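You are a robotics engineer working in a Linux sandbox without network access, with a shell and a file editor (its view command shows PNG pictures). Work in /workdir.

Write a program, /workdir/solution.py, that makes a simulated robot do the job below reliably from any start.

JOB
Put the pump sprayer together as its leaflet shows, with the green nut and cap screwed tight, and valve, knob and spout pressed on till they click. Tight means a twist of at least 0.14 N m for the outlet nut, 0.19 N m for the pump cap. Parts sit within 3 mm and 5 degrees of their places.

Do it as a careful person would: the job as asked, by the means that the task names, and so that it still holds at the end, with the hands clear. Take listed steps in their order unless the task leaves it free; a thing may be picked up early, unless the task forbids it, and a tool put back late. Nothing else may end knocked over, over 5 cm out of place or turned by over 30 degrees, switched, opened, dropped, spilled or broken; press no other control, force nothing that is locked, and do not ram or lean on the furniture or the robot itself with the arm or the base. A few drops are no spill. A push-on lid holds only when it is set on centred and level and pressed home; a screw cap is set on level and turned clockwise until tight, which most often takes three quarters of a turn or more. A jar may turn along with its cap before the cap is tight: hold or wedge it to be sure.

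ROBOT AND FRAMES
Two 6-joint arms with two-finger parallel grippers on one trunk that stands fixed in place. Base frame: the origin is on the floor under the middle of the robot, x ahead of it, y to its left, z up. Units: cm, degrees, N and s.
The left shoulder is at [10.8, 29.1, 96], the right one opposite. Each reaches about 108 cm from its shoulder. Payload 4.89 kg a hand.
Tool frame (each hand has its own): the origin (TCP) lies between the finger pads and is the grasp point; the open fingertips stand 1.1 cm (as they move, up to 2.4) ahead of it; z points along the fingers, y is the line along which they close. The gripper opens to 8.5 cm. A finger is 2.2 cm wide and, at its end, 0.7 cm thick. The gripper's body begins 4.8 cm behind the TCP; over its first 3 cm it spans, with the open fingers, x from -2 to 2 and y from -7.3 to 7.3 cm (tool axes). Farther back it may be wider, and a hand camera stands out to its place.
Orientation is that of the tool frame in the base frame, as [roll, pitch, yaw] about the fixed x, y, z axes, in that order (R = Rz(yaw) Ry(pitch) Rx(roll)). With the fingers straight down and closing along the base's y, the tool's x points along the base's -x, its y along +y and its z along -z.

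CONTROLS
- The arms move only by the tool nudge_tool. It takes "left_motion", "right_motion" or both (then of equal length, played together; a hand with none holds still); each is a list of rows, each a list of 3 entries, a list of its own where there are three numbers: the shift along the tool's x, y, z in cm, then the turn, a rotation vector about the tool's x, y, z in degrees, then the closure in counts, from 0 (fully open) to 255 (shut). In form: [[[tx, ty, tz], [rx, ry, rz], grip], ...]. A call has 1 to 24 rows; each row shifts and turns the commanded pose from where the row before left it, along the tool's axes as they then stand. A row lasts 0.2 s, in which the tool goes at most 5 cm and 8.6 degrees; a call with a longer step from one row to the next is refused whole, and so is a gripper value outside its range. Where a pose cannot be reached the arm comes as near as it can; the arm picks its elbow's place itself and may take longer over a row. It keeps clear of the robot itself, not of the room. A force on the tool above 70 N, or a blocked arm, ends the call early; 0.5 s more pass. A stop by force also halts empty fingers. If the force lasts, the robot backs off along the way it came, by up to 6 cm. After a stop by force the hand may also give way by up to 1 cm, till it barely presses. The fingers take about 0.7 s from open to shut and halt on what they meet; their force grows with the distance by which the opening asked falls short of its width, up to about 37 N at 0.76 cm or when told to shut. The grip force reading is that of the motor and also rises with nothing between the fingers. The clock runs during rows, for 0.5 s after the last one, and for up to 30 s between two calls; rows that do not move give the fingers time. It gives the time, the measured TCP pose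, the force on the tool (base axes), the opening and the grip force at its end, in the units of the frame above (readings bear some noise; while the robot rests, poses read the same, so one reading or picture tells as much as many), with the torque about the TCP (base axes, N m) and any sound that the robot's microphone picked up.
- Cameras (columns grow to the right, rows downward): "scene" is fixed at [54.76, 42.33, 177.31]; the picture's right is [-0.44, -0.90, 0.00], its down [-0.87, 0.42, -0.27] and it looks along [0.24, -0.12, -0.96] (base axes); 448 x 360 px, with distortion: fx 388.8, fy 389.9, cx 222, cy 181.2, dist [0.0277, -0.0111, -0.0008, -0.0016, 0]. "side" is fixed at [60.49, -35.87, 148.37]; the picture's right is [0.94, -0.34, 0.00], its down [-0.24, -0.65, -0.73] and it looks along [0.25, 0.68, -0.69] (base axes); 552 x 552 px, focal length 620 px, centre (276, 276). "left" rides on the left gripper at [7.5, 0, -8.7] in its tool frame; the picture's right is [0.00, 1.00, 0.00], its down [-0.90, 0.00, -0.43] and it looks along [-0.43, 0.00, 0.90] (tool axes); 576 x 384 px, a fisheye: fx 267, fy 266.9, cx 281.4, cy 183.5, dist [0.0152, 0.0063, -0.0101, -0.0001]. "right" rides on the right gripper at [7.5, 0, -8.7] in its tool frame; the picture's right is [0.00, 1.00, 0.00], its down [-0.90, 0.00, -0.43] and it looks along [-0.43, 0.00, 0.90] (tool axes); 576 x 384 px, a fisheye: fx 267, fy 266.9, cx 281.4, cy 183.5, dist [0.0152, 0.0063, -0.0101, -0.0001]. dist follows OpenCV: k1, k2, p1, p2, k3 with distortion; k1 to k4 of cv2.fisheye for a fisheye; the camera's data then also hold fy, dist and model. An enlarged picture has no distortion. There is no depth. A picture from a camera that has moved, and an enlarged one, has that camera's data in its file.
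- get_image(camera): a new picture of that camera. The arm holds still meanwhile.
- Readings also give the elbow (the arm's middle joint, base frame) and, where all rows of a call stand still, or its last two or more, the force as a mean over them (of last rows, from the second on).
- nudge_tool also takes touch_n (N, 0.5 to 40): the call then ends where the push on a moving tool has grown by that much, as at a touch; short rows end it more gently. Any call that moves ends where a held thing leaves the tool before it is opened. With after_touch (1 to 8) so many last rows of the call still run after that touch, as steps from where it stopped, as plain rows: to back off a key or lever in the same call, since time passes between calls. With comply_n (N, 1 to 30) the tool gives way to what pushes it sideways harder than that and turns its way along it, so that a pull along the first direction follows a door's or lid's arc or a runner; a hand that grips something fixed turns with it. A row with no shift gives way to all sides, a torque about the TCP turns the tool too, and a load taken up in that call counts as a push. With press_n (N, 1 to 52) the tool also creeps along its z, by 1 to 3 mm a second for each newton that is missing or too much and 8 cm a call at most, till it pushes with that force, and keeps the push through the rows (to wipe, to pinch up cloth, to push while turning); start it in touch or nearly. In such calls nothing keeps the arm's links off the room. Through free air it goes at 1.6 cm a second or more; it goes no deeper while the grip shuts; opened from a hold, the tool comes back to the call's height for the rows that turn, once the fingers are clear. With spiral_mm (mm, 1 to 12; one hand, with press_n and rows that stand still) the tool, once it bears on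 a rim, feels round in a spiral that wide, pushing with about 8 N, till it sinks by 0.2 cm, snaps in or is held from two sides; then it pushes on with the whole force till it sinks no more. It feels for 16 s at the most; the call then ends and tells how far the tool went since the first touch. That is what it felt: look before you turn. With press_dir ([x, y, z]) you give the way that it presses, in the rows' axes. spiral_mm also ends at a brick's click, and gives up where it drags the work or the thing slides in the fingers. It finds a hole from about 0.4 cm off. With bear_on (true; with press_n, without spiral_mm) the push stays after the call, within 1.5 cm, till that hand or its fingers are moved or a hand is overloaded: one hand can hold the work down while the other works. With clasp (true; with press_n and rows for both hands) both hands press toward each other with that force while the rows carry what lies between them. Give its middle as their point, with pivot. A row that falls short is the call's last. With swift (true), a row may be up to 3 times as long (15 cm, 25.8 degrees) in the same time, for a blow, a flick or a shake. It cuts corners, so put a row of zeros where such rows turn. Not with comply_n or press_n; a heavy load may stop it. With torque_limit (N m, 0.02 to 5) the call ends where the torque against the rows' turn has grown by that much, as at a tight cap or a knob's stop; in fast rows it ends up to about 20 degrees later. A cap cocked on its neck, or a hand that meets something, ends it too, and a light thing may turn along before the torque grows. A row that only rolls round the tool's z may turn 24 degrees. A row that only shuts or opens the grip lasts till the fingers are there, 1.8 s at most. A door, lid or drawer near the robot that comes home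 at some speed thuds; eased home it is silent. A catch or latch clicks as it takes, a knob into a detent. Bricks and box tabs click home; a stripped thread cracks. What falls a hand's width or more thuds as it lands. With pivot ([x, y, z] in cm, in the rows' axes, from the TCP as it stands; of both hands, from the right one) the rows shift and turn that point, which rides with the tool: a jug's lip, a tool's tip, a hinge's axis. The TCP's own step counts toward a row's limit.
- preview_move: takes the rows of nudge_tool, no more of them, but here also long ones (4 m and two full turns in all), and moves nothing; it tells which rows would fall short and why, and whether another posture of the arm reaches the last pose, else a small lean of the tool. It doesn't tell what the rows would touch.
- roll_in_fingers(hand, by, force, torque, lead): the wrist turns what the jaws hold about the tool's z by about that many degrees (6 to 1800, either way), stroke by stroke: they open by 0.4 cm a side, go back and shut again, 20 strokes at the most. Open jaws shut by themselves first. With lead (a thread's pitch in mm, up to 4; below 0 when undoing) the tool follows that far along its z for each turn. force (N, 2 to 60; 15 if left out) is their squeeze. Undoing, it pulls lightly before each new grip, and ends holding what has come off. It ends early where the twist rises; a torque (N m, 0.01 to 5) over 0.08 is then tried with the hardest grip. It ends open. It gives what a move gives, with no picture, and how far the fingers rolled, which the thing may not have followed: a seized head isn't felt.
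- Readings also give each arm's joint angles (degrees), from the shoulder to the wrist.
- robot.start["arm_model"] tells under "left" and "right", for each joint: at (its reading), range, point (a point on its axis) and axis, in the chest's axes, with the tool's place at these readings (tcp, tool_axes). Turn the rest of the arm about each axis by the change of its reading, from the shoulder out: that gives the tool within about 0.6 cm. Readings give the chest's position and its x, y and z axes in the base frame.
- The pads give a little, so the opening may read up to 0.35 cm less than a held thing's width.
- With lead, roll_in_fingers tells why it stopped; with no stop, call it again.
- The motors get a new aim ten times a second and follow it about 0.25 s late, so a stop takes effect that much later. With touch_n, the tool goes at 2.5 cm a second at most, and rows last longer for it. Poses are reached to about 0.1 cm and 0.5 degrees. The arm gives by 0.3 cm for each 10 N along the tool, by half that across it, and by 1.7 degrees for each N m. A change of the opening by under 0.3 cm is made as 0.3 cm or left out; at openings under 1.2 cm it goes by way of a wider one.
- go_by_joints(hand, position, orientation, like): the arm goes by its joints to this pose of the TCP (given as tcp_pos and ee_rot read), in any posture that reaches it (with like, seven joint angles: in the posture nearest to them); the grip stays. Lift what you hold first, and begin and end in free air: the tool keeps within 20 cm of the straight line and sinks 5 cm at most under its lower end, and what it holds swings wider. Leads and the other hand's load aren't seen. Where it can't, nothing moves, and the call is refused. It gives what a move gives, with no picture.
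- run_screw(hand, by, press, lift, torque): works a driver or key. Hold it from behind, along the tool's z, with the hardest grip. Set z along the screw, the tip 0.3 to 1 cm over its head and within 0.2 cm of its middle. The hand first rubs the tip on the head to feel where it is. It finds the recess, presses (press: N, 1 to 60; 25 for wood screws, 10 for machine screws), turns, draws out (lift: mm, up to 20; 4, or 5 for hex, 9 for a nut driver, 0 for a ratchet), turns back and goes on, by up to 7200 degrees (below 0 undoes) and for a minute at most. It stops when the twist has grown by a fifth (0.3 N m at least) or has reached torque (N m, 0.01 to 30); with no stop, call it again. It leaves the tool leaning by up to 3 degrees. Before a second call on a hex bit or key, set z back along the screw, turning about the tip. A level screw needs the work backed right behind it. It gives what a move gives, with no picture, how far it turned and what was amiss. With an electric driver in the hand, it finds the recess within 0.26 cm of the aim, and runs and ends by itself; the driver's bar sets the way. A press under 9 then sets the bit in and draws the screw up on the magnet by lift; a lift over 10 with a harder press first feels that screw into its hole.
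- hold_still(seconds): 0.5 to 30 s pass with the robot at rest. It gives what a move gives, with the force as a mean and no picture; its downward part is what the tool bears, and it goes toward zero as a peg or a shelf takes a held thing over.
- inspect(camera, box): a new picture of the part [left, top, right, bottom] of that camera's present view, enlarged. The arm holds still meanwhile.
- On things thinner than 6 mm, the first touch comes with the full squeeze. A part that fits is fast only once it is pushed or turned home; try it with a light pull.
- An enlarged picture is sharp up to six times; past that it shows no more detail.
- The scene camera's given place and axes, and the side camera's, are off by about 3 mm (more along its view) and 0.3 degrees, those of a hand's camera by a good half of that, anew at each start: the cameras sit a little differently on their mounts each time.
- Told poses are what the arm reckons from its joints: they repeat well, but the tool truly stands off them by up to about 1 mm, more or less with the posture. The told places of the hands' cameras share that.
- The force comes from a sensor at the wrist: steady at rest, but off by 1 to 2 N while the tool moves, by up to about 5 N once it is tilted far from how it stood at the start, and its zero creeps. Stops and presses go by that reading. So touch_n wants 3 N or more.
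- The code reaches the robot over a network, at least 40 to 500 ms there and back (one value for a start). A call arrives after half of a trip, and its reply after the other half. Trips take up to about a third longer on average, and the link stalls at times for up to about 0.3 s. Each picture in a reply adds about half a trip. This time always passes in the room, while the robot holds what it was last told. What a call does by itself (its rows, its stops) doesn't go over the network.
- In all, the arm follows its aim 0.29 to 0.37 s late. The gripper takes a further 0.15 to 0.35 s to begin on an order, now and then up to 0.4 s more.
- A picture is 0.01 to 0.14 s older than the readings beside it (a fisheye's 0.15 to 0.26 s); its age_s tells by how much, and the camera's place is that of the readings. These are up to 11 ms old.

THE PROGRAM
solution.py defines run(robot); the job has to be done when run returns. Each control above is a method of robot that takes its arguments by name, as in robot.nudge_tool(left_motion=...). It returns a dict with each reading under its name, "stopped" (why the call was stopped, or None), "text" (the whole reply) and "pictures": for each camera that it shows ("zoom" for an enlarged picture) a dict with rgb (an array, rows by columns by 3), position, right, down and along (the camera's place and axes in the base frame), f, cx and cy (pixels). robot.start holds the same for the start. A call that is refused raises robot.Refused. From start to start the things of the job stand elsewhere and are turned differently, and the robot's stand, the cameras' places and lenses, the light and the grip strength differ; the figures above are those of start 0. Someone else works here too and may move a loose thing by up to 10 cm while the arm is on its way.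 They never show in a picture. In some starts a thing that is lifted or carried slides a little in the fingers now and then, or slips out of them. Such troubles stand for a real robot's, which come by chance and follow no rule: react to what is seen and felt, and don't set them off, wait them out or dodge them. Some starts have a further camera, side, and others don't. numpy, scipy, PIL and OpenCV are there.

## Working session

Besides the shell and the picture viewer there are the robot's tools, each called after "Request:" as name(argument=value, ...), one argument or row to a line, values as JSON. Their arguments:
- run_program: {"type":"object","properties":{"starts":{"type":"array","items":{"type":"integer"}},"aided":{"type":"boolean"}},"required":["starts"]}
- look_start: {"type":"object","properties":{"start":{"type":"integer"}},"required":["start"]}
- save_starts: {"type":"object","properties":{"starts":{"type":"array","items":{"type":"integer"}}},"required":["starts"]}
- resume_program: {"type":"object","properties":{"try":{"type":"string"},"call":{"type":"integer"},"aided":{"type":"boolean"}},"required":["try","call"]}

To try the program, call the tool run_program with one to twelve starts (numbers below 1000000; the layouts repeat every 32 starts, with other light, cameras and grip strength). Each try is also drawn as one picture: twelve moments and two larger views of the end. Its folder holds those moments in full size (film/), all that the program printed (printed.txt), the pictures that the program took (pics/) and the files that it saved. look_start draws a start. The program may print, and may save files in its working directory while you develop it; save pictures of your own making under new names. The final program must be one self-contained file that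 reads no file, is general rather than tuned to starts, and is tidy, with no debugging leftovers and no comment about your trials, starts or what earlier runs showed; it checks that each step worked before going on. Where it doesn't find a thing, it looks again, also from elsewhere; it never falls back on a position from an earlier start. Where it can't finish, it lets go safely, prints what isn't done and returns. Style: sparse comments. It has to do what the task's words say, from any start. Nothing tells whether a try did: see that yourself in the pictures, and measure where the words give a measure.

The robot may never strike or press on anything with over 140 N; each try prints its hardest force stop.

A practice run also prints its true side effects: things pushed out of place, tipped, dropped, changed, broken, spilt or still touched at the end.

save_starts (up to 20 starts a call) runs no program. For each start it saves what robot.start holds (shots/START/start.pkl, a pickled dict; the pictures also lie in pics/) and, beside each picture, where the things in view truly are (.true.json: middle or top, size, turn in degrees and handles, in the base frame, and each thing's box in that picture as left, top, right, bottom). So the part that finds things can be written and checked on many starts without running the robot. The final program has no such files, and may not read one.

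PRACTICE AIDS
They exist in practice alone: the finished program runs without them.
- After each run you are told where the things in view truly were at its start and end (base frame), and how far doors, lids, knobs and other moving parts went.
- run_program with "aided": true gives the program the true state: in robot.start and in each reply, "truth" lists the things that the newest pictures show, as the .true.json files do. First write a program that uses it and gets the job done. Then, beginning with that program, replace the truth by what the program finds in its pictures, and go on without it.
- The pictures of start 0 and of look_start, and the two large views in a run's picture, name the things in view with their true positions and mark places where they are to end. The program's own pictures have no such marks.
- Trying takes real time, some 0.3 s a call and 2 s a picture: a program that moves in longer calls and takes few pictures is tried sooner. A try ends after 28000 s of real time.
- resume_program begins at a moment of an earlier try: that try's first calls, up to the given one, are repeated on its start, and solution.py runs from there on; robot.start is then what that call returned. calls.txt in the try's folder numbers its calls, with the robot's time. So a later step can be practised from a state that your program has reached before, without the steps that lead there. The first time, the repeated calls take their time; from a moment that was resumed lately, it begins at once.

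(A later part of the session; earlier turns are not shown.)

View /workdir/tmp/a.png

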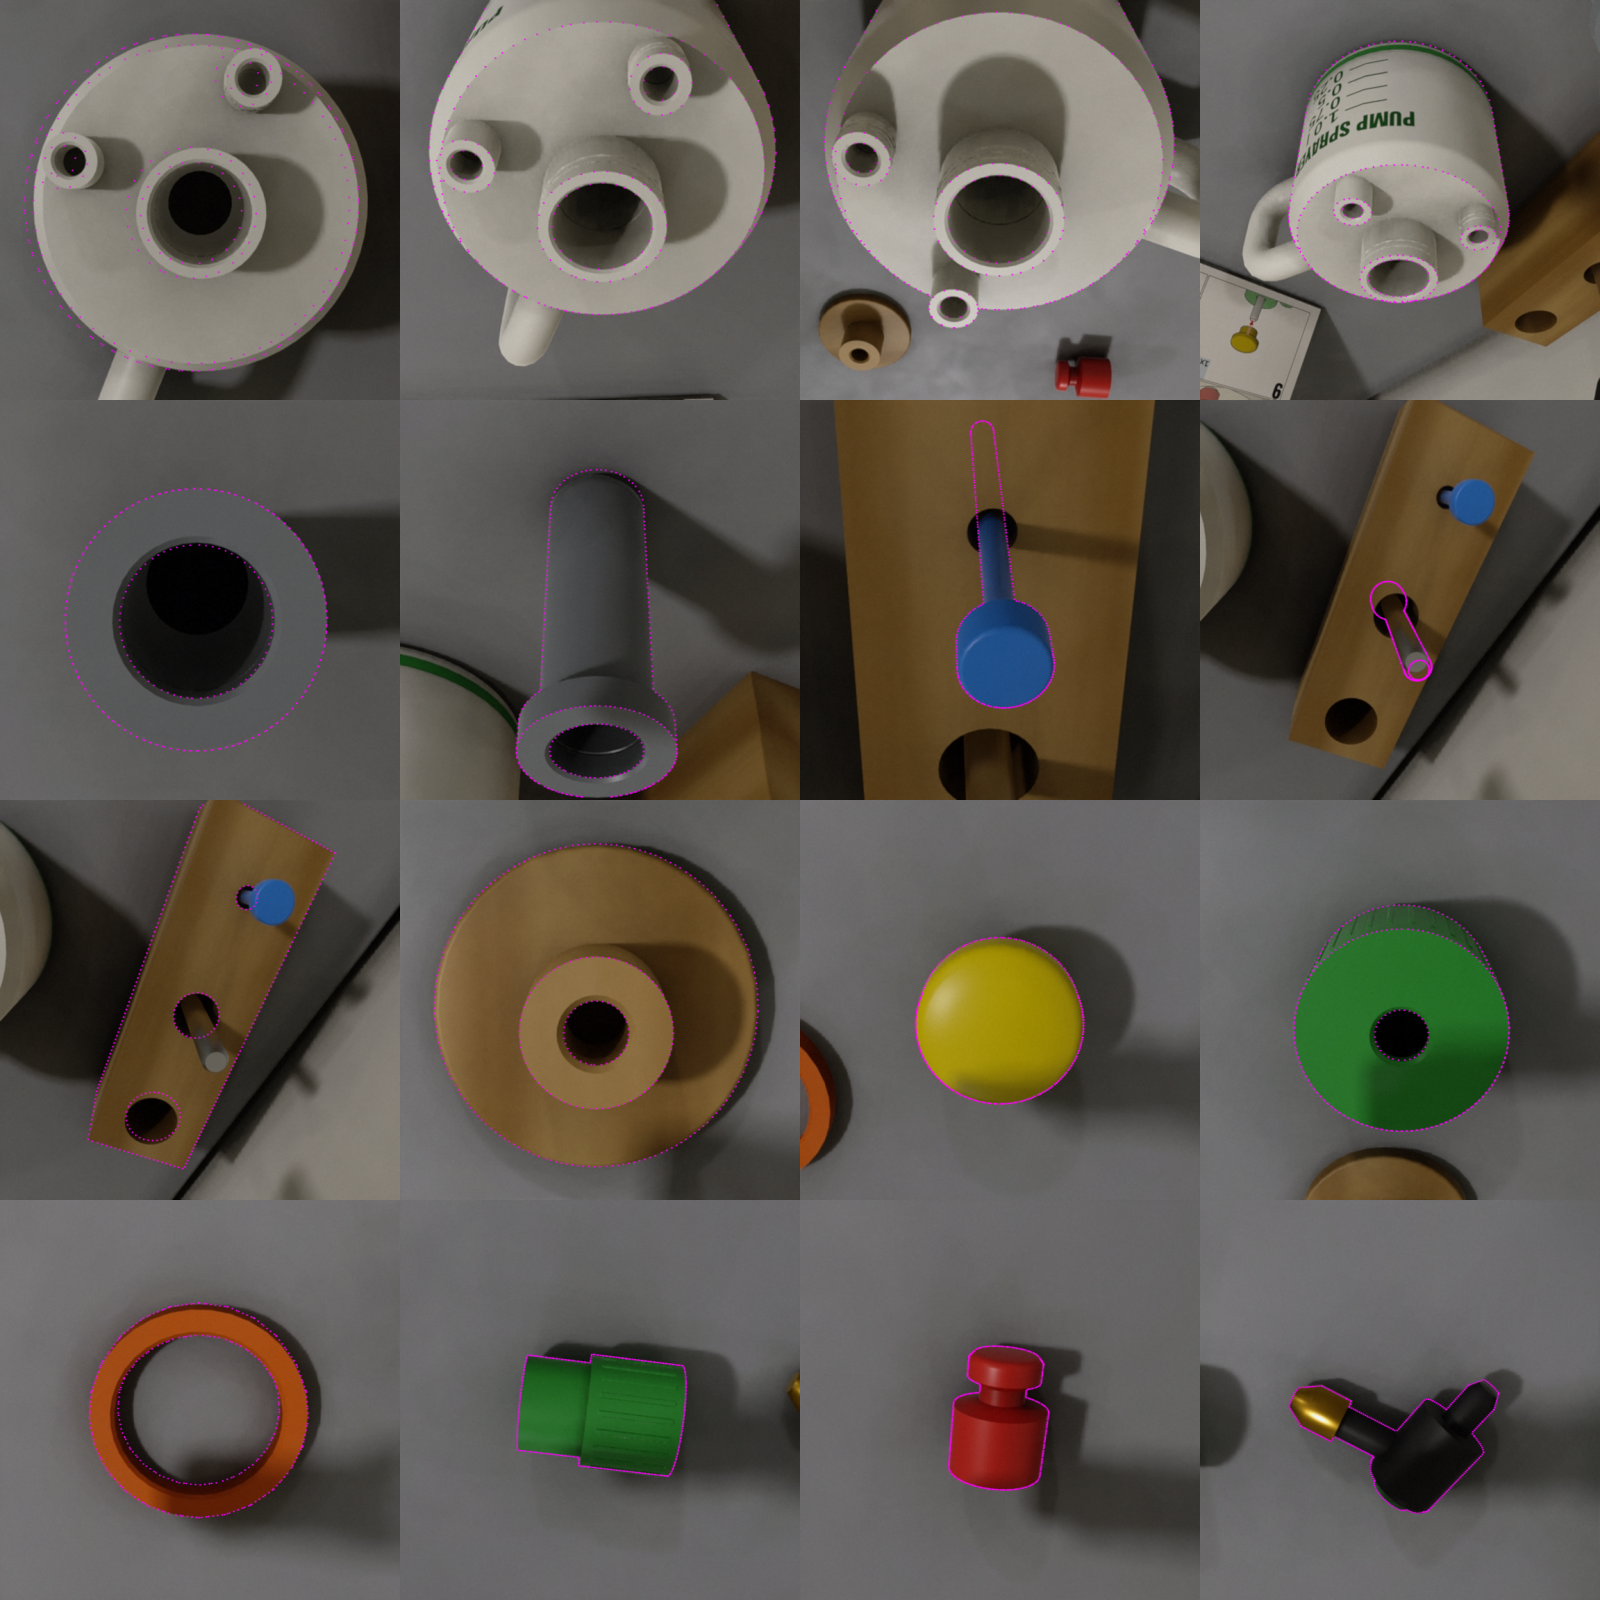

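```bash
cd /workdir && ls -la . src dev runs && cat src/01_base.py
```

```text
.:
total 48
drwxr-xr-x  9 agent agent 4096 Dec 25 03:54 .
drwxr-xr-x 22 root  root  4096 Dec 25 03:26 ..
drwxr-xr-x  2 agent agent 4096 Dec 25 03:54 dev
-rw-r--r--  1 agent agent  849 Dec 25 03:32 mont.py
drwxr-xr-x  2 agent agent 4096 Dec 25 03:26 pics
drwxr-xr-x  7 agent agent 4096 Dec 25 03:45 runs
drwxr-xr-x 18 agent agent 4096 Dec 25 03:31 shots
-rw-r--r--  1 agent agent 3433 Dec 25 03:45 solution.py
drwxr-xr-x  2 agent agent 4096 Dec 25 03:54 src
drwxr-xr-x  3 agent agent 4096 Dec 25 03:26 start0
drwxr-xr-x  2 agent agent 4096 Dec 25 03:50 tmp

dev:
total 28
drwxr-xr-x 2 agent agent 4096 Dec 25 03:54 .
drwxr-xr-x 9 agent agent 4096 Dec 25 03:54 ..
-rw-r--r-- 1 agent agent  439 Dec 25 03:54 dbg.py
-rw-r--r-- 1 agent agent  286 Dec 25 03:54 lib.py
-rw-r--r-- 1 agent agent 3947 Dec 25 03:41 meas.py
-rw-r--r-- 1 agent agent  801 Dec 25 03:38 util.py
-rw-r--r-- 1 agent agent 2913 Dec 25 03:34 x0.py

runs:
total 28
drwxr-xr-x 7 agent agent 4096 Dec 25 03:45 .
drwxr-xr-x 9 agent agent 4096 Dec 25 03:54 ..
drwxr-xr-x 4 agent agent 4096 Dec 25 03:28 001_start0
drwxr-xr-x 4 agent agent 4096 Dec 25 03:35 003_start8
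drwxr-xr-x 4 agent agent 4096 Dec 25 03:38 004_start8
drwxr-xr-x 4 agent agent 4096 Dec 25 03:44 005_start8
drwxr-xr-x 4 agent agent 4096 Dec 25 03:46 006_start8

src:
total 32
drwxr-xr-x 2 agent agent  4096 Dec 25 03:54 .
drwxr-xr-x 9 agent agent  4096 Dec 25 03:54 ..
-rw-r--r-- 1 agent agent  2951 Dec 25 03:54 01_base.py
-rw-r--r-- 1 agent agent  7400 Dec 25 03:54 02_shapes.py
-rw-r--r-- 1 agent agent 11282 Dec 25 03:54 03_vision.py
"""Puts the pump sprayer together in the order of its leaflet.

Things are found by fitting their known shapes to pictures: roughly from the scene
camera, finely from the working hand's camera, which is first calibrated on the tank.
Lengths are in cm, angles in degrees, and poses are 4 x 4 matrices in the base frame.
"""
import itertools
import time
from collections import namedtuple

import cv2
import numpy as np
from scipy.ndimage import gaussian_filter1d
from scipy.optimize import least_squares
from scipy.spatial.transform import Rotation

TABLE_Z = 72.0
X, Y, Z = np.eye(3)
HOME = np.eye(4)
inv = np.linalg.inv
norm = np.linalg.norm


class Trouble(Exception):
    """A step went wrong, and may be tried again."""


# ---------------------------------------------------------------- geometry

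def unit(v):
    v = np.asarray(v, float)
    return v / np.maximum(norm(v, axis=-1, keepdims=True), 1e-12)


def pose_of(position, rotation=np.eye(3)):
    pose = np.eye(4)
    pose[:3, :3], pose[:3, 3] = rotation, position
    return pose


def shift(x, y=None, z=None):
    return pose_of(x if y is None else (x, y, z))


def turn(axis, degrees, about=(0, 0, 0)):
    rotation = cv2.Rodrigues(unit(axis) * np.radians(degrees))[0]
    return pose_of(about - rotation @ np.asarray(about, float), rotation)


def twist(move):
    """The pose for a shift and a rotation vector in degrees."""
    return pose_of(move[:3], cv2.Rodrigues(np.radians(move[3:]))[0])


def frame(position, z, x):
    z = unit(z)
    x = unit(x - z * np.dot(x, z))
    return pose_of(position, np.column_stack([x, np.cross(z, x), z]))


def standing(x, y, yaw=0.0, z=TABLE_Z):
    return shift(x, y, z) @ turn(Z, yaw)


def apply(pose, points):
    return np.asarray(points, float) @ pose[:3, :3].T + pose[:3, 3]


def angle(u, v):
    return np.degrees(np.arccos(np.clip(np.sum(unit(u) * unit(v), axis=-1), -1, 1)))


def wrap(degrees):
    return (degrees + 180) % 360 - 180


def heading(v):
    return np.degrees(np.arctan2(v[1], v[0]))


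def level(degrees):
    return np.array([np.cos(np.radians(degrees)), np.sin(np.radians(degrees)), 0.0])


def rotation_between(a, b):
    """The rotation vector from pose a to pose b, in a's axes."""
    return Rotation.from_matrix(a[:3, :3].T @ b[:3, :3]).as_rotvec(degrees=True)


def distance(a, b):
    return norm(a[:3, 3] - b[:3, 3])


def upright(pose):
    """The pose with its z axis turned up by the shortest way."""
    axis = np.cross(pose[:3, 2], Z)
    return turn(axis if norm(axis) > 1e-9 else X, angle(pose[:3, 2], Z), pose[:3, 3]) @ pose


def between(a, b, count):
    """Evenly spaced poses on the straight way from a to b, without a itself."""
    way, spin = b[:3, 3] - a[:3, 3], rotation_between(a, b)
    return [shift(way * s) @ a @ twist(np.r_[0, 0, 0, spin * s])
            for s in np.arange(1, count + 1) / count]


def ramp(value, low, high):
    return np.clip((value - low) / (high - low), 0, 1)
```

```bash
cd /workdir && cat src/02_shapes.py src/03_vision.py
```

```text
# ---------------------------------------------------------------- shapes

def circle(radius, z, count=48):
    a = np.arange(count) * 2 * np.pi / count
    return np.stack([radius * np.cos(a), radius * np.sin(a), np.full(count, z)], 1)


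class Shape:
    """Convex hulls and rims that show in pictures; boxes and rods that are in the way.

    Each hull and rim has a cue: a colour, 'dark' or 'light' against its
    surroundings, or 'edge' for any contrast.
    """

    def __init__(self):
        self.hulls, self.rims, self.solids = [], [], []

    def lathe(self, cue, *profile, at=HOME):
        for (r0, z0), (r1, z1) in zip(profile, profile[1:]):
            if z1 > z0:
                self.hulls.append((cue, apply(at, np.vstack([circle(r0, z0), circle(r1, z1)]))))
                self.rod(max(r0, r1), z0, z1, at)
        return self

    def rod(self, radius, z0, z1, at=HOME):
        half = np.array([radius, radius, (z1 - z0) / 2])
        self.solids.append((True, at @ shift(0, 0, (z0 + z1) / 2), half))
        return self

    def box(self, cue, xs, ys, zs, at=HOME):
        corners = np.array(list(itertools.product(xs, ys, zs)), float)
        if cue:
            self.hulls.append((cue, apply(at, corners)))
        self.solids.append((False, at @ shift(corners.mean(0)), np.ptp(corners, axis=0) / 2))
        return self

    def rim(self, cue, radius, z, at=HOME):
        self.rims.append((cue, apply(at, circle(radius, z)), at[:3, 2]))
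        return self

    def add(self, other, at=HOME):
        self.hulls += [(cue, apply(at, points)) for cue, points in other.hulls]
        self.rims += [(cue, apply(at, points), at[:3, :3] @ up) for cue, points, up in other.rims]
        self.solids += [(is_rod, at @ pose, half) for is_rod, pose, half in other.solids]
        return self

    @property
    def corners(self):
        return np.vstack([points for _, points in self.hulls])

    @property
    def middle(self):
        corners = self.corners
        return (corners.min(0) + corners.max(0)) / 2

    @property
    def extent(self):
        return norm(self.corners - self.middle, axis=1).max()

    def gap(self, points):
        """The signed distance from each point to the nearest solid."""
        flat = np.reshape(points, (-1, 3))
        best = np.full(len(flat), 99.0)
        for is_rod, pose, half in self.solids:
            x, y, z = np.abs(pose[:3, :3].T @ (flat - pose[:3, 3]).T)
            if is_rod:
                out = np.array([np.sqrt(x * x + y * y) - half[0], z - half[2]])
            else:
                out = np.array([x, y, z]) - half[:, None]
            outside = np.sqrt((np.maximum(out, 0) ** 2).sum(0))
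            best = np.minimum(best, outside + np.minimum(out.max(0), 0))
        return best.reshape(np.shape(points)[:-1])

    def crossed(self, eye, points, grow=0.0, until=1.0):
        """Whether the sight line to each point meets a solid before that share of its length."""
        hit = np.zeros(len(points), bool)
        for is_rod, pose, half in self.solids:
            start = (eye - pose[:3, 3]) @ pose[:3, :3]
            way = (points - eye) @ pose[:3, :3] + 1e-9
            size = half + grow
            ends = np.sort([(-size - start) / way, (size - start) / way], axis=0)
            first, last = ends[0].max(1), ends[1].min(1)
            if is_rod:
                a, b = (way[:, :2] ** 2).sum(1), way[:, :2] @ start[:2]
                root = b * b - a * (start[:2] @ start[:2] - size[0] ** 2)
                spread = np.sqrt(np.maximum(root, 0))
                first = np.maximum(first, (-b - spread) / a)
                last = np.minimum(last, (-b + spread) / a)
            hit |= (first < last) & (first < until) & (last > 0)
        return hit


def ring_shape():
    shape = Shape()
    loops = [circle(r, z, 24) for r in (2.16, 2.81) for z in (0, 0.75)]
    for i in range(24):
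        shape.hulls.append(('orange', np.vstack([loop[[i - 1, i]] for loop in loops])))
    for i in range(12):
        shape.box(None, (2.15, 2.8), (-0.66, 0.66), (0, 0.75), turn(Z, 30 * i))
    return shape


def tank_shape():
    shape = Shape().lathe('light', (6.2, 0.3), (6.2, 9.3), (5.6, 10.4)).rim('edge', 5.6, 10.4)
    shape.lathe('light', (2.05, 10.4), (2.05, 13.0)).rim('light', 2.05, 13.0)
    shape.rim('dark', 1.6, 12.9)
    for boss in (OUTLET, VALVE_BOSS):
        shape.lathe('light', (0.9, 10.4), (0.9, 12.0), at=boss).rim('light', 0.9, 12.0, boss)
        shape.rim('dark', 0.5, 11.9, boss)
    for height in (2.6, 8.0):
        shape.rod(1.2, 5.5, 11.5, shift(0, 0, height) @ turn(Y, 90))
    return shape.rod(1.2, 1.6, 9.0, shift(11.0, 0, 0))


def block_shape():
    shape = Shape().box('wood', (-3.2, 3.2), (-9.75, 9.75), (0, 7.5))
    for hole, radius in ((TUBE_HOLE, 0.55), (PLUNGER_HOLE, 1.27), (BARREL_HOLE, 1.65)):
        shape.rim('dark', radius, 7.5, hole)
    return shape


def leaflet_shape():
    lean = turn(Y, 32)
    shape = Shape().box('light', (0, 0.2), (-21, 21), (0, 31.2), lean)
    return shape.box(None, (0, 5), (-21, 21), (3, 28), lean)


def table_shape():
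    """The wall stands along the table's left edge, and a cluttered bench on its right."""
    shape = Shape().box(None, (-33.5, 33.5), (-34, 34), (-4, 0))
    shape.hulls.append(('edge', np.array([[x, y, 0.0] for x in (-33.5, 33.5) for y in (-34, 34)])))
    shape.box(None, (-200, 200), (34.6, 60), (-72, 200))
    shape.box(None, (-25, 60), (-130, -35), (-72, 1)).box(None, (0, 60), (-130, -40), (0, 12))
    return shape.box(None, (-27, 60), (-130, -48), (0, 28))


OUTLET, VALVE_BOSS = shift(-4.6, 0, 0), shift(0, -4.6, 0)
TUBE_HOLE, PLUNGER_HOLE, BARREL_HOLE = shift(0, -6.25, 0), shift(0, 0.2, 0), shift(0, 6.9, 0)
NOZZLE = shift(0, 0, 2.73) @ turn(Y, 76)

SHAPES = {
    'table': table_shape(),
    'leaflet': leaflet_shape(),
    'block': block_shape(),
    'tank': tank_shape(),
    'rest': Shape().lathe('wood', (2.79, 0), (2.79, 0.57), (1.2, 0.57), (1.2, 2.4))
                   .rim('edge', 1.2, 2.4).rim('dark', 0.51, 2.3),
    'tube': Shape().lathe('blue', (0.2, 0), (0.3, 0.2), (0.3, 10.0), (0.43, 10.3), (0.43, 10.8),
                          (0.85, 10.8), (0.85, 11.7), (0.75, 11.8)),
    'nut': Shape().lathe('green', (1.45, 0), (1.45, 2.35), (1.23, 2.35), (1.23, 3.96))
                  .rim('dark', 0.5, 3.86),
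    'valve': Shape().lathe('red', (1.25, 0), (1.25, 1.8), (0.6, 1.8), (0.6, 2.57), (0.95, 2.57),
                           (0.95, 3.05), (0.81, 3.2)),
    'ring': ring_shape(),
    'barrel': Shape().lathe('edge', (1.52, 0.1), (1.52, 9.0), (2.04, 9.0), (2.04, 9.9))
                     .rim('edge', 2.04, 9.9).rim('dark', 1.2, 9.8),
    'plunger': Shape().lathe('edge', (1.15, 0), (1.15, 1.0), (0.6, 1.0), (0.6, 13.4), (0.44, 13.7))
                      .rim('edge', 0.44, 13.7),
    'cap': Shape().lathe('green', (2.59, 0), (2.59, 3.1)).rim('edge', 2.59, 3.1)
                  .rim('dark', 0.65, 3.0),
    'knob': Shape().lathe('yellow', (1.38, 0), (1.38, 1.76), (2.09, 1.76), (2.09, 2.57), (1.4, 3.0)),
    'spout': Shape().lathe('dark', (0.26, 0), (0.45, 0.36), (0.45, 1.4), (1.04, 1.4), (1.04, 3.56),
                           (0.93, 3.73))
                    .lathe('green', (0.58, 3.73), (0.58, 4.0))
                    .lathe('dark', (0.44, 0.6), (0.44, 2.4), at=NOZZLE)
                    .lathe('brass', (0.6, 2.4), (0.6, 3.27), (0.29, 3.77), at=NOZZLE),
}


# ---------------------------------------------------------------- vision

# hue, its tolerance, and the saturation from which a colour counts
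COLOURS = {'green': (121, 28, 0.16), 'yellow': (53, 9, 0.35), 'orange': (21, 9, 0.3),
           'red': (2, 10, 0.25), 'blue': (214, 25, 0.2), 'wood': (36, 10, 0.25),
           'brass': (42, 14, 0.35)}

Outline = namedtuple('Outline', 'points pixels normals cues share')
Fit = namedtuple('Fit', 'pose support share')
NO_FIT = Fit(None, 0.0, 0.0)


def cue_map(cue, rgb):
    """An image that is higher inside what has this cue than around it."""
    if cue in COLOURS:
        hue, tolerance, least = COLOURS[cue]
        hues, saturation, value = cv2.split(cv2.cvtColor(np.maximum(rgb, 0), cv2.COLOR_RGB2HSV))
        saturation = saturation * value / (value + 8)
        return (ramp(np.abs(wrap(hues - hue)), 1.3 * tolerance, 0.7 * tolerance)
                * ramp(saturation, 0.6 * least, least + 0.25))[..., None]
    if cue == 'edge':
        return np.log(np.maximum(rgb, 0) + 6) * 1.5
    light = np.log(np.maximum(rgb.mean(-1, keepdims=True), 0) + 6)
    return light * 2 if cue == 'light' else -light


class View:
    """A picture without distortion, with what hides things in it."""

    def __init__(self, picture, white=1.0, mount=np.zeros(6)):
        self.rgb = (picture['rgb'] / white).astype(np.float32)
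        self.focal, self.centre = picture['f'], np.array([picture['cx'], picture['cy']])
        self.size = np.array(self.rgb.shape[1::-1])
        self.told = frame(picture['position'], picture['along'], np.array(picture['right']))
        self.pose = self.told @ twist(mount)
        self.robot, self.things = Shape(), Shape()
        self.cache = {}

    @property
    def eye(self):
        return self.pose[:3, 3]

    def project(self, points):
        local = (points - self.eye) @ self.pose[:3, :3]
        return local[..., :2] / np.maximum(local[..., 2:], 0.5) * self.focal + self.centre

    def ray(self, pixels):
        flat = (np.asarray(pixels) - self.centre) / self.focal
        return np.concatenate([flat, np.ones_like(flat[..., :1])], -1) @ self.pose[:3, :3].T

    def on_plane(self, pixels, z):
        ray = self.ray(pixels)
        return self.eye + ray * (z - self.eye[2]) / np.minimum(ray[..., 2:], -0.02)

    def scale(self, point):
        """Pixels for each cm at that point."""
        return self.focal / max((point - self.eye) @ self.pose[:3, 2], 0.5)

    def sample(self, pixels):
        return cv2.remap(self.rgb, pixels.astype(np.float32), None, cv2.INTER_LINEAR,
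                         borderMode=cv2.BORDER_REPLICATE)

    def shows(self, points):
        pixels = self.project(points)
        inside = ((pixels > 4) & (pixels < self.size - 5)).all(1)
        margin = 0.2 + 0.006 * norm(points.mean(0) - self.eye)
        behind = 1 + 4 / norm(points - self.eye, axis=1)
        return (inside & ~self.robot.crossed(self.eye, points, margin, behind)
                & ~self.things.crossed(self.eye, points, -0.03, 1 - (behind - 1) / 30))

    def slopes(self, cue, step):
        """Gradients of a cue at a coarser resolution, with their strength levelled off."""
        if (cue, step) not in self.cache:
            small = cv2.GaussianBlur(self.rgb, (0, 0), 0.4 * step)[::step, ::step]
            image = cue_map(cue, np.ascontiguousarray(small))
            slope = np.stack([np.gradient(image, axis=1), np.gradient(image, axis=0)], -1)
            strength = norm(slope, axis=-1)
            slope = np.take_along_axis(slope, strength.argmax(-1)[..., None, None], 2)[:, :, 0]
            self.cache[cue, step] = -slope / (strength.max(-1, keepdims=True) + 0.07)
        return self.cache[cue, step]


def outline(view, shape, pose, count=200):
    """Visible points on a shape's outline and rims, with their outward normals in the picture."""
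    loops = []
    for cue, points, *up in shape.hulls + shape.rims:
        if up and angle(pose[:3, :3] @ up[0], view.eye - apply(pose, points[0])) > 80:
            continue
        pixels = view.project(apply(pose, points)).astype(np.float32)
        order = cv2.convexHull(pixels, returnPoints=False)[:, 0]
        loops.append((cue, points[order], pixels[order]))
    starts, ends = (np.vstack([np.roll(loop[1], k, 0) for loop in loops]) for k in (0, -1))
    tails, heads = (np.vstack([np.roll(loop[2], k, 0) for loop in loops]) for k in (0, -1))
    owner = np.concatenate([np.full(len(loop[1]), i) for i, loop in enumerate(loops)])
    lengths = norm(heads - tails, axis=1) + 1e-9
    passed = np.cumsum(lengths)
    marks = np.arange(0.1, passed[-1], max(passed[-1] / (4 * count), 1.0))
    edge = np.searchsorted(passed, marks)
    part = 1 - (passed[edge] - marks) / lengths[edge]
    points = starts[edge] + part[:, None] * (ends - starts)[edge]
    normals = unit((heads - tails)[edge][:, ::-1] * [1, -1])
    placed = apply(pose, points)
    pixels = view.project(placed)

    keep = np.ones(len(points), bool)
    is_rim = owner[edge] >= len(shape.hulls)
    probes = pixels + 0.6 * normals
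    for _, _, loop in loops[:len(shape.hulls)]:
        near = np.flatnonzero(keep & ~is_rim & ((probes > loop.min(0)) & (probes < loop.max(0))).all(1))
        sides = (np.roll(loop, -1, 0) - loop)[:, ::-1] * [1, -1]
        keep[near] = (probes[near] @ sides.T - (loop * sides).sum(1)).max(1) > 0
    if is_rim.any():
        keep[is_rim] = ~shape.crossed(apply(inv(pose), view.eye), points[is_rim], -0.13)
    chosen = np.flatnonzero(keep)
    chosen = chosen[np.linspace(0, len(chosen) - 1, min(count, len(chosen))).astype(int)]
    seen = view.shows(placed[chosen])
    chosen = chosen[seen]
    cues = np.array([loop[0] for loop in loops])[owner[edge[chosen]]]
    return Outline(points[chosen], pixels[chosen], normals[chosen], cues, seen.mean())


def find_edges(view, line, reach):
    """For each outline point, how far out along its normal the edge lies, and how clear it is."""
    pitch = max(0.5, reach / 12)
    steps = np.arange(-1 - round(reach / pitch) - 5, round(reach / pitch) + 7) * pitch
    along = line.normals[:, ::-1] * [1, -1]
    strips = line.pixels[:, None] + steps[:, None] * line.normals[:, None]
    profile = sum(view.sample(strips + k * along[:, None]) for k in (-1.2, 0, 1.2)) / 3
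    score = np.zeros(profile.shape[:2])
    for cue in set(line.cues):
        rows = line.cues == cue
        slope = -gaussian_filter1d(cue_map(cue, profile[rows]), 1.5, axis=1, order=1)
        score[rows] = np.abs(slope).max(-1) if cue == 'edge' else np.maximum(slope[..., 0], 0)
    score /= score + 0.04
    peak = (score >= np.roll(score, 1, 1)) & (score >= np.roll(score, -1, 1))
    rank = score * peak * np.exp(-0.35 * (steps / reach) ** 2) * (np.abs(steps) <= reach + pitch)
    rows, best = np.arange(len(score)), rank.argmax(1)
    clarity = score[rows, best] * (rank[rows, best] > 0)

    contrast = norm(gaussian_filter1d(profile, 1.5, axis=1, order=1), axis=-1)
    around = np.clip(best[:, None] + np.arange(-3, 4), 1, len(steps) - 2)
    best = around[rows, contrast[rows[:, None], around].argmax(1)]
    a, b, c = (contrast[rows, best + k] for k in (-1, 0, 1))
    fraction = np.clip(0.5 * (a - c) / np.minimum(a - 2 * b + c, -1e-6), -0.5, 0.5)
    return steps[best] + pitch * fraction, clarity


def refine(views, shape, guess, slack, axes=np.eye(3), reach=0.25):
    """Moves a pose onto the edges. Slack is how far it may be off along and about the axes."""
    pivot = pose_of(apply(guess, shape.middle), axes)
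    move, pose = np.zeros(6), guess
    prior = np.diag(1 / np.square(np.asarray(slack, float)))
    for narrowing in (1, 0.7, 0.45, 0.3, 0.15, 0.1, 0.1):
        slopes, offsets, weights, widths, shares = [], [], [], [], []
        for view in views:
            line = outline(view, shape, pose)
            shares.append(line.share)
            if len(line.points) < 8:
                continue
            width = max(1.5, reach * narrowing * view.scale(pivot[:3, 3]))
            offset, clarity = find_edges(view, line, width)
            placed = apply(pose, line.points)
            depth = (placed - view.eye) @ view.pose[:3, 2]
            inward = -((line.pixels - view.centre) * line.normals).sum(1)
            push = np.c_[line.normals * view.focal, inward] / depth[:, None] @ view.pose[:3, :3].T
            swing = np.radians(np.cross(placed - pivot[:3, 3], push))
            slopes.append(np.c_[push @ axes, swing @ axes])
            offsets.append(offset)
            weights.append(clarity)
            widths.append(np.full(len(offset), width))
        if not slopes:
            return NO_FIT
        slopes = np.vstack(slopes)
        offsets, weights, widths = map(np.concatenate, (offsets, weights, widths))
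        step = np.zeros(6)
        for _ in range(4):
            miss = offsets - slopes @ step
            weight = 0.3 * (weights / (1 + (3 * miss / widths) ** 2)) ** 2
            step = np.linalg.solve(slopes.T * weight @ slopes + prior,
                                   slopes.T @ (weight * offsets) - prior @ move)
        move = move + step
        pose = pivot @ twist(move) @ inv(pivot) @ guess
    found = np.abs(offsets - slopes @ step) < 1.2
    return Fit(pose, np.mean(found * ramp(weights, 0.1, 0.4)), max(shares))


def match(view, shape, guess, spread, keep_height=True):
    """Slides a pose's outline over the picture; gives the best score and the pose moved there."""
    middle = apply(guess, shape.middle)
    scale = view.scale(middle)
    step = max(1, round(scale / np.clip(30 / shape.extent, 2.5, 11)))
    line = outline(view, shape, guess, 110)
    if line.share < 0.2:
        return 0.0, guess
    span = int(min(spread * scale / step, 120)) + 1
    score = np.zeros((2 * span + 1, 2 * span + 1), np.float32)
    for cue in set(line.cues):
        padded = np.pad(view.slopes(cue, step), ((span, span + 1), (span, span + 1), (0, 0)))
        rows = line.cues == cue
        for (u, v), (a, b) in zip(np.round(line.pixels[rows] / step).astype(int), line.normals[rows]):
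            window = padded[v:v + len(score), u:u + len(score)]
            agreement = window[..., 0] * a + window[..., 1] * b
            score += np.abs(agreement) if cue == 'edge' else np.maximum(agreement, -0.3)
    row, column = np.unravel_index(score.argmax(), score.shape)
    pixel = view.project(middle) + (np.array([column, row]) - span) * step
    if keep_height:
        moved = view.on_plane(pixel, middle[2])
    else:
        moved = view.eye + view.ray(pixel) * view.focal / scale
    return score.max() / len(line.points) * min(1, 0.5 + line.share), shift(moved - middle) @ guess


def locate(view, shape, guesses, spread, slack, axes=np.eye(3), keep_height=True, tries=3):
    """The best fit of a shape within that spread of any of the guesses."""
    ranked = sorted((match(view, shape, g, spread, keep_height) for g in guesses),
                    key=lambda item: -item[0])
    best, best_rank = NO_FIT, 0.0
    for score, pose in ranked[:tries]:
        if score > 0.7 * ranked[0][0]:
            fit = refine([view], shape, pose, slack, axes, max(0.25, 0.03 * shape.extent))
            if fit.support + score > best_rank:
                best, best_rank = fit, fit.support + score
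    return best
```

```bash
cd /workdir && cat dev/lib.py dev/dbg.py dev/util.py dev/x0.py tmp/t.py mont.py
```

```text
import glob,sys,pickle,json
sys.path[:0]=['/workdir','/workdir/dev']
for f in sorted(glob.glob('/workdir/src/*.py'))+['/workdir/dev/dbg.py']: exec(compile(open(f).read(),f,'exec'))
from mont import mont
from util import load
np.set_printoptions(precision=3,suppress=True,linewidth=160)
def draw(view, items, scale=1):
    im=np.clip(view.rgb[...,::-1],0,255).astype(np.uint8)
    im=cv2.resize(im,None,fx=scale,fy=scale,interpolation=cv2.INTER_CUBIC) if scale!=1 else im.copy()
    for shape,pose in items:
        if pose is None: continue
        for p in outline(view,shape,pose,300).pixels:
            p=(p+.5)*scale-.5
            cv2.circle(im,(int(p[0]*16),int(p[1]*16)),9,(255,0,255),-1,cv2.LINE_AA,4)
    return im
import numpy as np, cv2, pickle, json, glob
def load(i):
    s=pickle.load(open(f'/workdir/shots/{i}/start.pkl','rb')); T={}
    for f in glob.glob(f'/workdir/shots/{i}/pics/*.true.json'):
        for t in json.load(open(f))['things']: T[t['name']]=t
    return s,T
def proj(pic,P):
    d=np.asarray(P,float)-pic['position']; x=d@pic['right']; y=d@pic['down']; z=d@pic['along']
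    a,b=x/z,y/z; k=pic.get('dist')
    if pic.get('model')=='fisheye':
        r=np.hypot(x,y)+1e-9; t=np.arctan2(r,z); td=t*(1+k[0]*t**2+k[1]*t**4+k[2]*t**6+k[3]*t**8); a,b=x/r*td,y/r*td
    elif k is not None:
        r2=a*a+b*b; g=1+k[0]*r2+k[1]*r2**2+k[4]*r2**3
        a,b=a*g+2*k[2]*a*b+k[3]*(r2+2*a*a), b*g+k[2]*(r2+2*b*b)+2*k[3]*a*b
    return np.stack([pic['f']*a+pic['cx'],pic.get('fy',pic['f'])*b+pic['cy']],-1)
import numpy as np, pickle, time, cv2
from scipy.spatial.transform import Rotation as Rot
def unit(v): v=np.asarray(v,float); return v/np.linalg.norm(v)
def pose(r,h): return np.array(r[h+'_tcp_pos'],float), Rot.from_euler('xyz',r[h+'_ee_rot'],degrees=True).as_matrix()
def frame(z,x):
    z=unit(z); x=np.asarray(x,float); x=unit(x-z*(x@z)); return np.column_stack([x,np.cross(z,x),z])
class X:
    def __init__(s,robot): s.rb=robot; s.r=robot.start; s.grip={'left':0,'right':0}; s.shots=[]
    def rows(s,h,p1,R1,step=4.5,ang=8):
        p0,R0=pose(s.r,h); rv=Rot.from_matrix(R0.T@R1).as_rotvec()
        n=int(max(1,np.ceil(np.linalg.norm(p1-p0)/step),np.ceil(np.degrees(np.linalg.norm(rv))/ang)))
        rows=[];R=R0
        for i in range(n):
            rows.append([(R.T@(p1-p0)/n).tolist(),(np.degrees(rv)/n).tolist(),s.grip[h]]); R=R@Rot.from_rotvec(rv/n).as_matrix()
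        return rows
    def go(s,h,p1,R1=None,step=4.5,ang=8,**kw):
        p1=np.asarray(p1,float)
        if R1 is None: R1=pose(s.r,h)[1]
        rows=s.rows(h,p1,R1,step,ang)
        for i in range(0,len(rows),24):
            t=time.time()
            s.r=s.rb.nudge_tool(**{h+'_motion':rows[i:i+24]},**kw)
            p,R=pose(s.r,h)
            print('go',h,len(rows[i:i+24]),'err',np.round(p-p1,2),round(np.degrees(Rot.from_matrix(R.T@R1).magnitude()),2),s.r['stopped'],'F',s.r[h+'_force'],'q',s.r[h+'_joint angles'],'t',s.r['t'],'real',round(time.time()-t,2))
            if s.r['stopped']: break
        return s.r
    def close(s,h,g):
        s.grip[h]=g; s.r=s.rb.nudge_tool(**{h+'_motion':[[[0,0,0],[0,0,0],g]]}); print('grip',g,s.r[h+'_finger_gap'],s.r[h+'_grip_force'],s.r[h+'_force'],s.r['t']); return s.r
    def zoom(s,h,target,half_deg,tag=''):
        p,R=pose(s.r,h); c=p+R@np.array([7.5,0,-8.7]); A=R@np.array([[0,1,0],[-.9028,0,-.4301],[-.4301,0,.9028]]).T
        v=A.T@(np.asarray(target)-c); th=np.arctan2(np.hypot(v[0],v[1]),v[2]); pic=s.rb.start['pictures'][h]
        d=unit(v[:2]+1e-9)*th*pic['f']+[pic['cx'],pic['cy']]; k=np.radians(half_deg)*pic['f']
        t=time.time()
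        r=s.rb.inspect(camera=h,box=[int(d[0]-1.5*k),int(d[1]-k),int(d[0]+1.5*k),int(d[1]+k)])
        z=r['pictures']['zoom']; s.shots.append((tag,z,p,R))
        print('zoom',tag,d.round(),r['text'],{k:v for k,v in z.items() if k!='rgb'},z['rgb'].shape,round(time.time()-t,2))
        return z
    def view(s,h,target,dist,elev,az):
        # camera at this distance, elevation and azimuth from the target, target 8 deg above the picture's middle
        d=-np.array([np.cos(np.radians(elev))*np.cos(np.radians(az)),np.cos(np.radians(elev))*np.sin(np.radians(az)),np.sin(np.radians(elev))])
        out=np.array([np.cos(np.radians(az)),np.sin(np.radians(az)),0])
        R=frame(d,out+np.array([0,0,-1.0])*0)@Rot.from_euler('y',17.5,degrees=True).as_matrix()
        return np.asarray(target)-d*dist-R@np.array([7.5,0,-8.7]),R
exec(open('/workdir/dev/lib.py').read())
a=pickle.load(open('runs/004_start8/shots.pkl','rb')); b=pickle.load(open('runs/003_start8/shots.pkl','rb'))
M=np.array([.085,-.114,.365,.211,.202,-.067]); W=np.array([1,1.02,.97])
ims=[]
def T(shot,name,g,spread=1.5,slack=(1,1,.3,2,2,20)):
    v=View(shot[1],W,M); t=time.time(); f=locate(v,SHAPES[name],g,spread,slack); p=f.pose
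    print(name,round(time.time()-t,2),round(f.support,2),round(f.share,2),p[:3,3],p[:3,2],round(heading(p[:3,0]),1)); ims.append(draw(v,[(SHAPES[name],p)]))
for k in (0,1,3,4): T(a[k],'tank',[standing(80,45.5,y) for y in range(0,360,10)])
for k in (7,8): T(a[k],'barrel',[standing(64.3,44.8)])
T(a[10],'tube',[standing(70.5,58,0,73.2)]); T(a[13],'plunger',[standing(76,59,0,73.2)]); T(a[13],'block',[standing(76,59,y) for y in range(0,360,10)])
T(a[14],'rest',[standing(72,29)]); T(b[3],'knob',[standing(77.5,16)]); T(b[4],'cap',[standing(65,30.5)]); T(b[5],'ring',[standing(80.5,8)])
def lying(n,x,y,r,rolls=(0,)): return [standing(x,y,k,72+r)@turn(X,90)@turn(Z,q)@shift(0,0,-SHAPES[n].middle[2]) for k in range(0,360,15) for q in rolls]
T(b[1],'nut',lying('nut',62,12,1.45)); T(b[2],'valve',lying('valve',85,26,1.25)); T(b[0],'spout',lying('spout',63,20,1.04,(-8,188)),2)
mont(ims,'tmp/a.png',4,400)
import sys, cv2, numpy as np
def mont(files, out, cols=2, h=None, label=True):
    ims=[cv2.imread(f) if isinstance(f,str) else f for f in files]
    if h: ims=[cv2.resize(i,(int(i.shape[1]*h/i.shape[0]),h),interpolation=cv2.INTER_AREA if h<i.shape[0] else cv2.INTER_CUBIC) for i in ims]
    H=max(i.shape[0] for i in ims); W=max(i.shape[1] for i in ims)
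    rows=(len(ims)+cols-1)//cols
    M=np.zeros((H*rows,W*cols,3),np.uint8)
    for k,i in enumerate(ims):
        i=i.copy()
        if label and isinstance(files[k],str):
            cv2.putText(i,'/'.join(files[k].split('/')[-3:])[-34:].replace('/pics',''),(3,12),0,0.4,(0,255,255),1)
        M[(k//cols)*H:(k//cols)*H+i.shape[0],(k%cols)*W:(k%cols)*W+i.shape[1]]=i
    cv2.imwrite(out,M)
if __name__=='__main__':
    mont(sys.argv[4:],sys.argv[1],int(sys.argv[2]),int(sys.argv[3]) or None)
```

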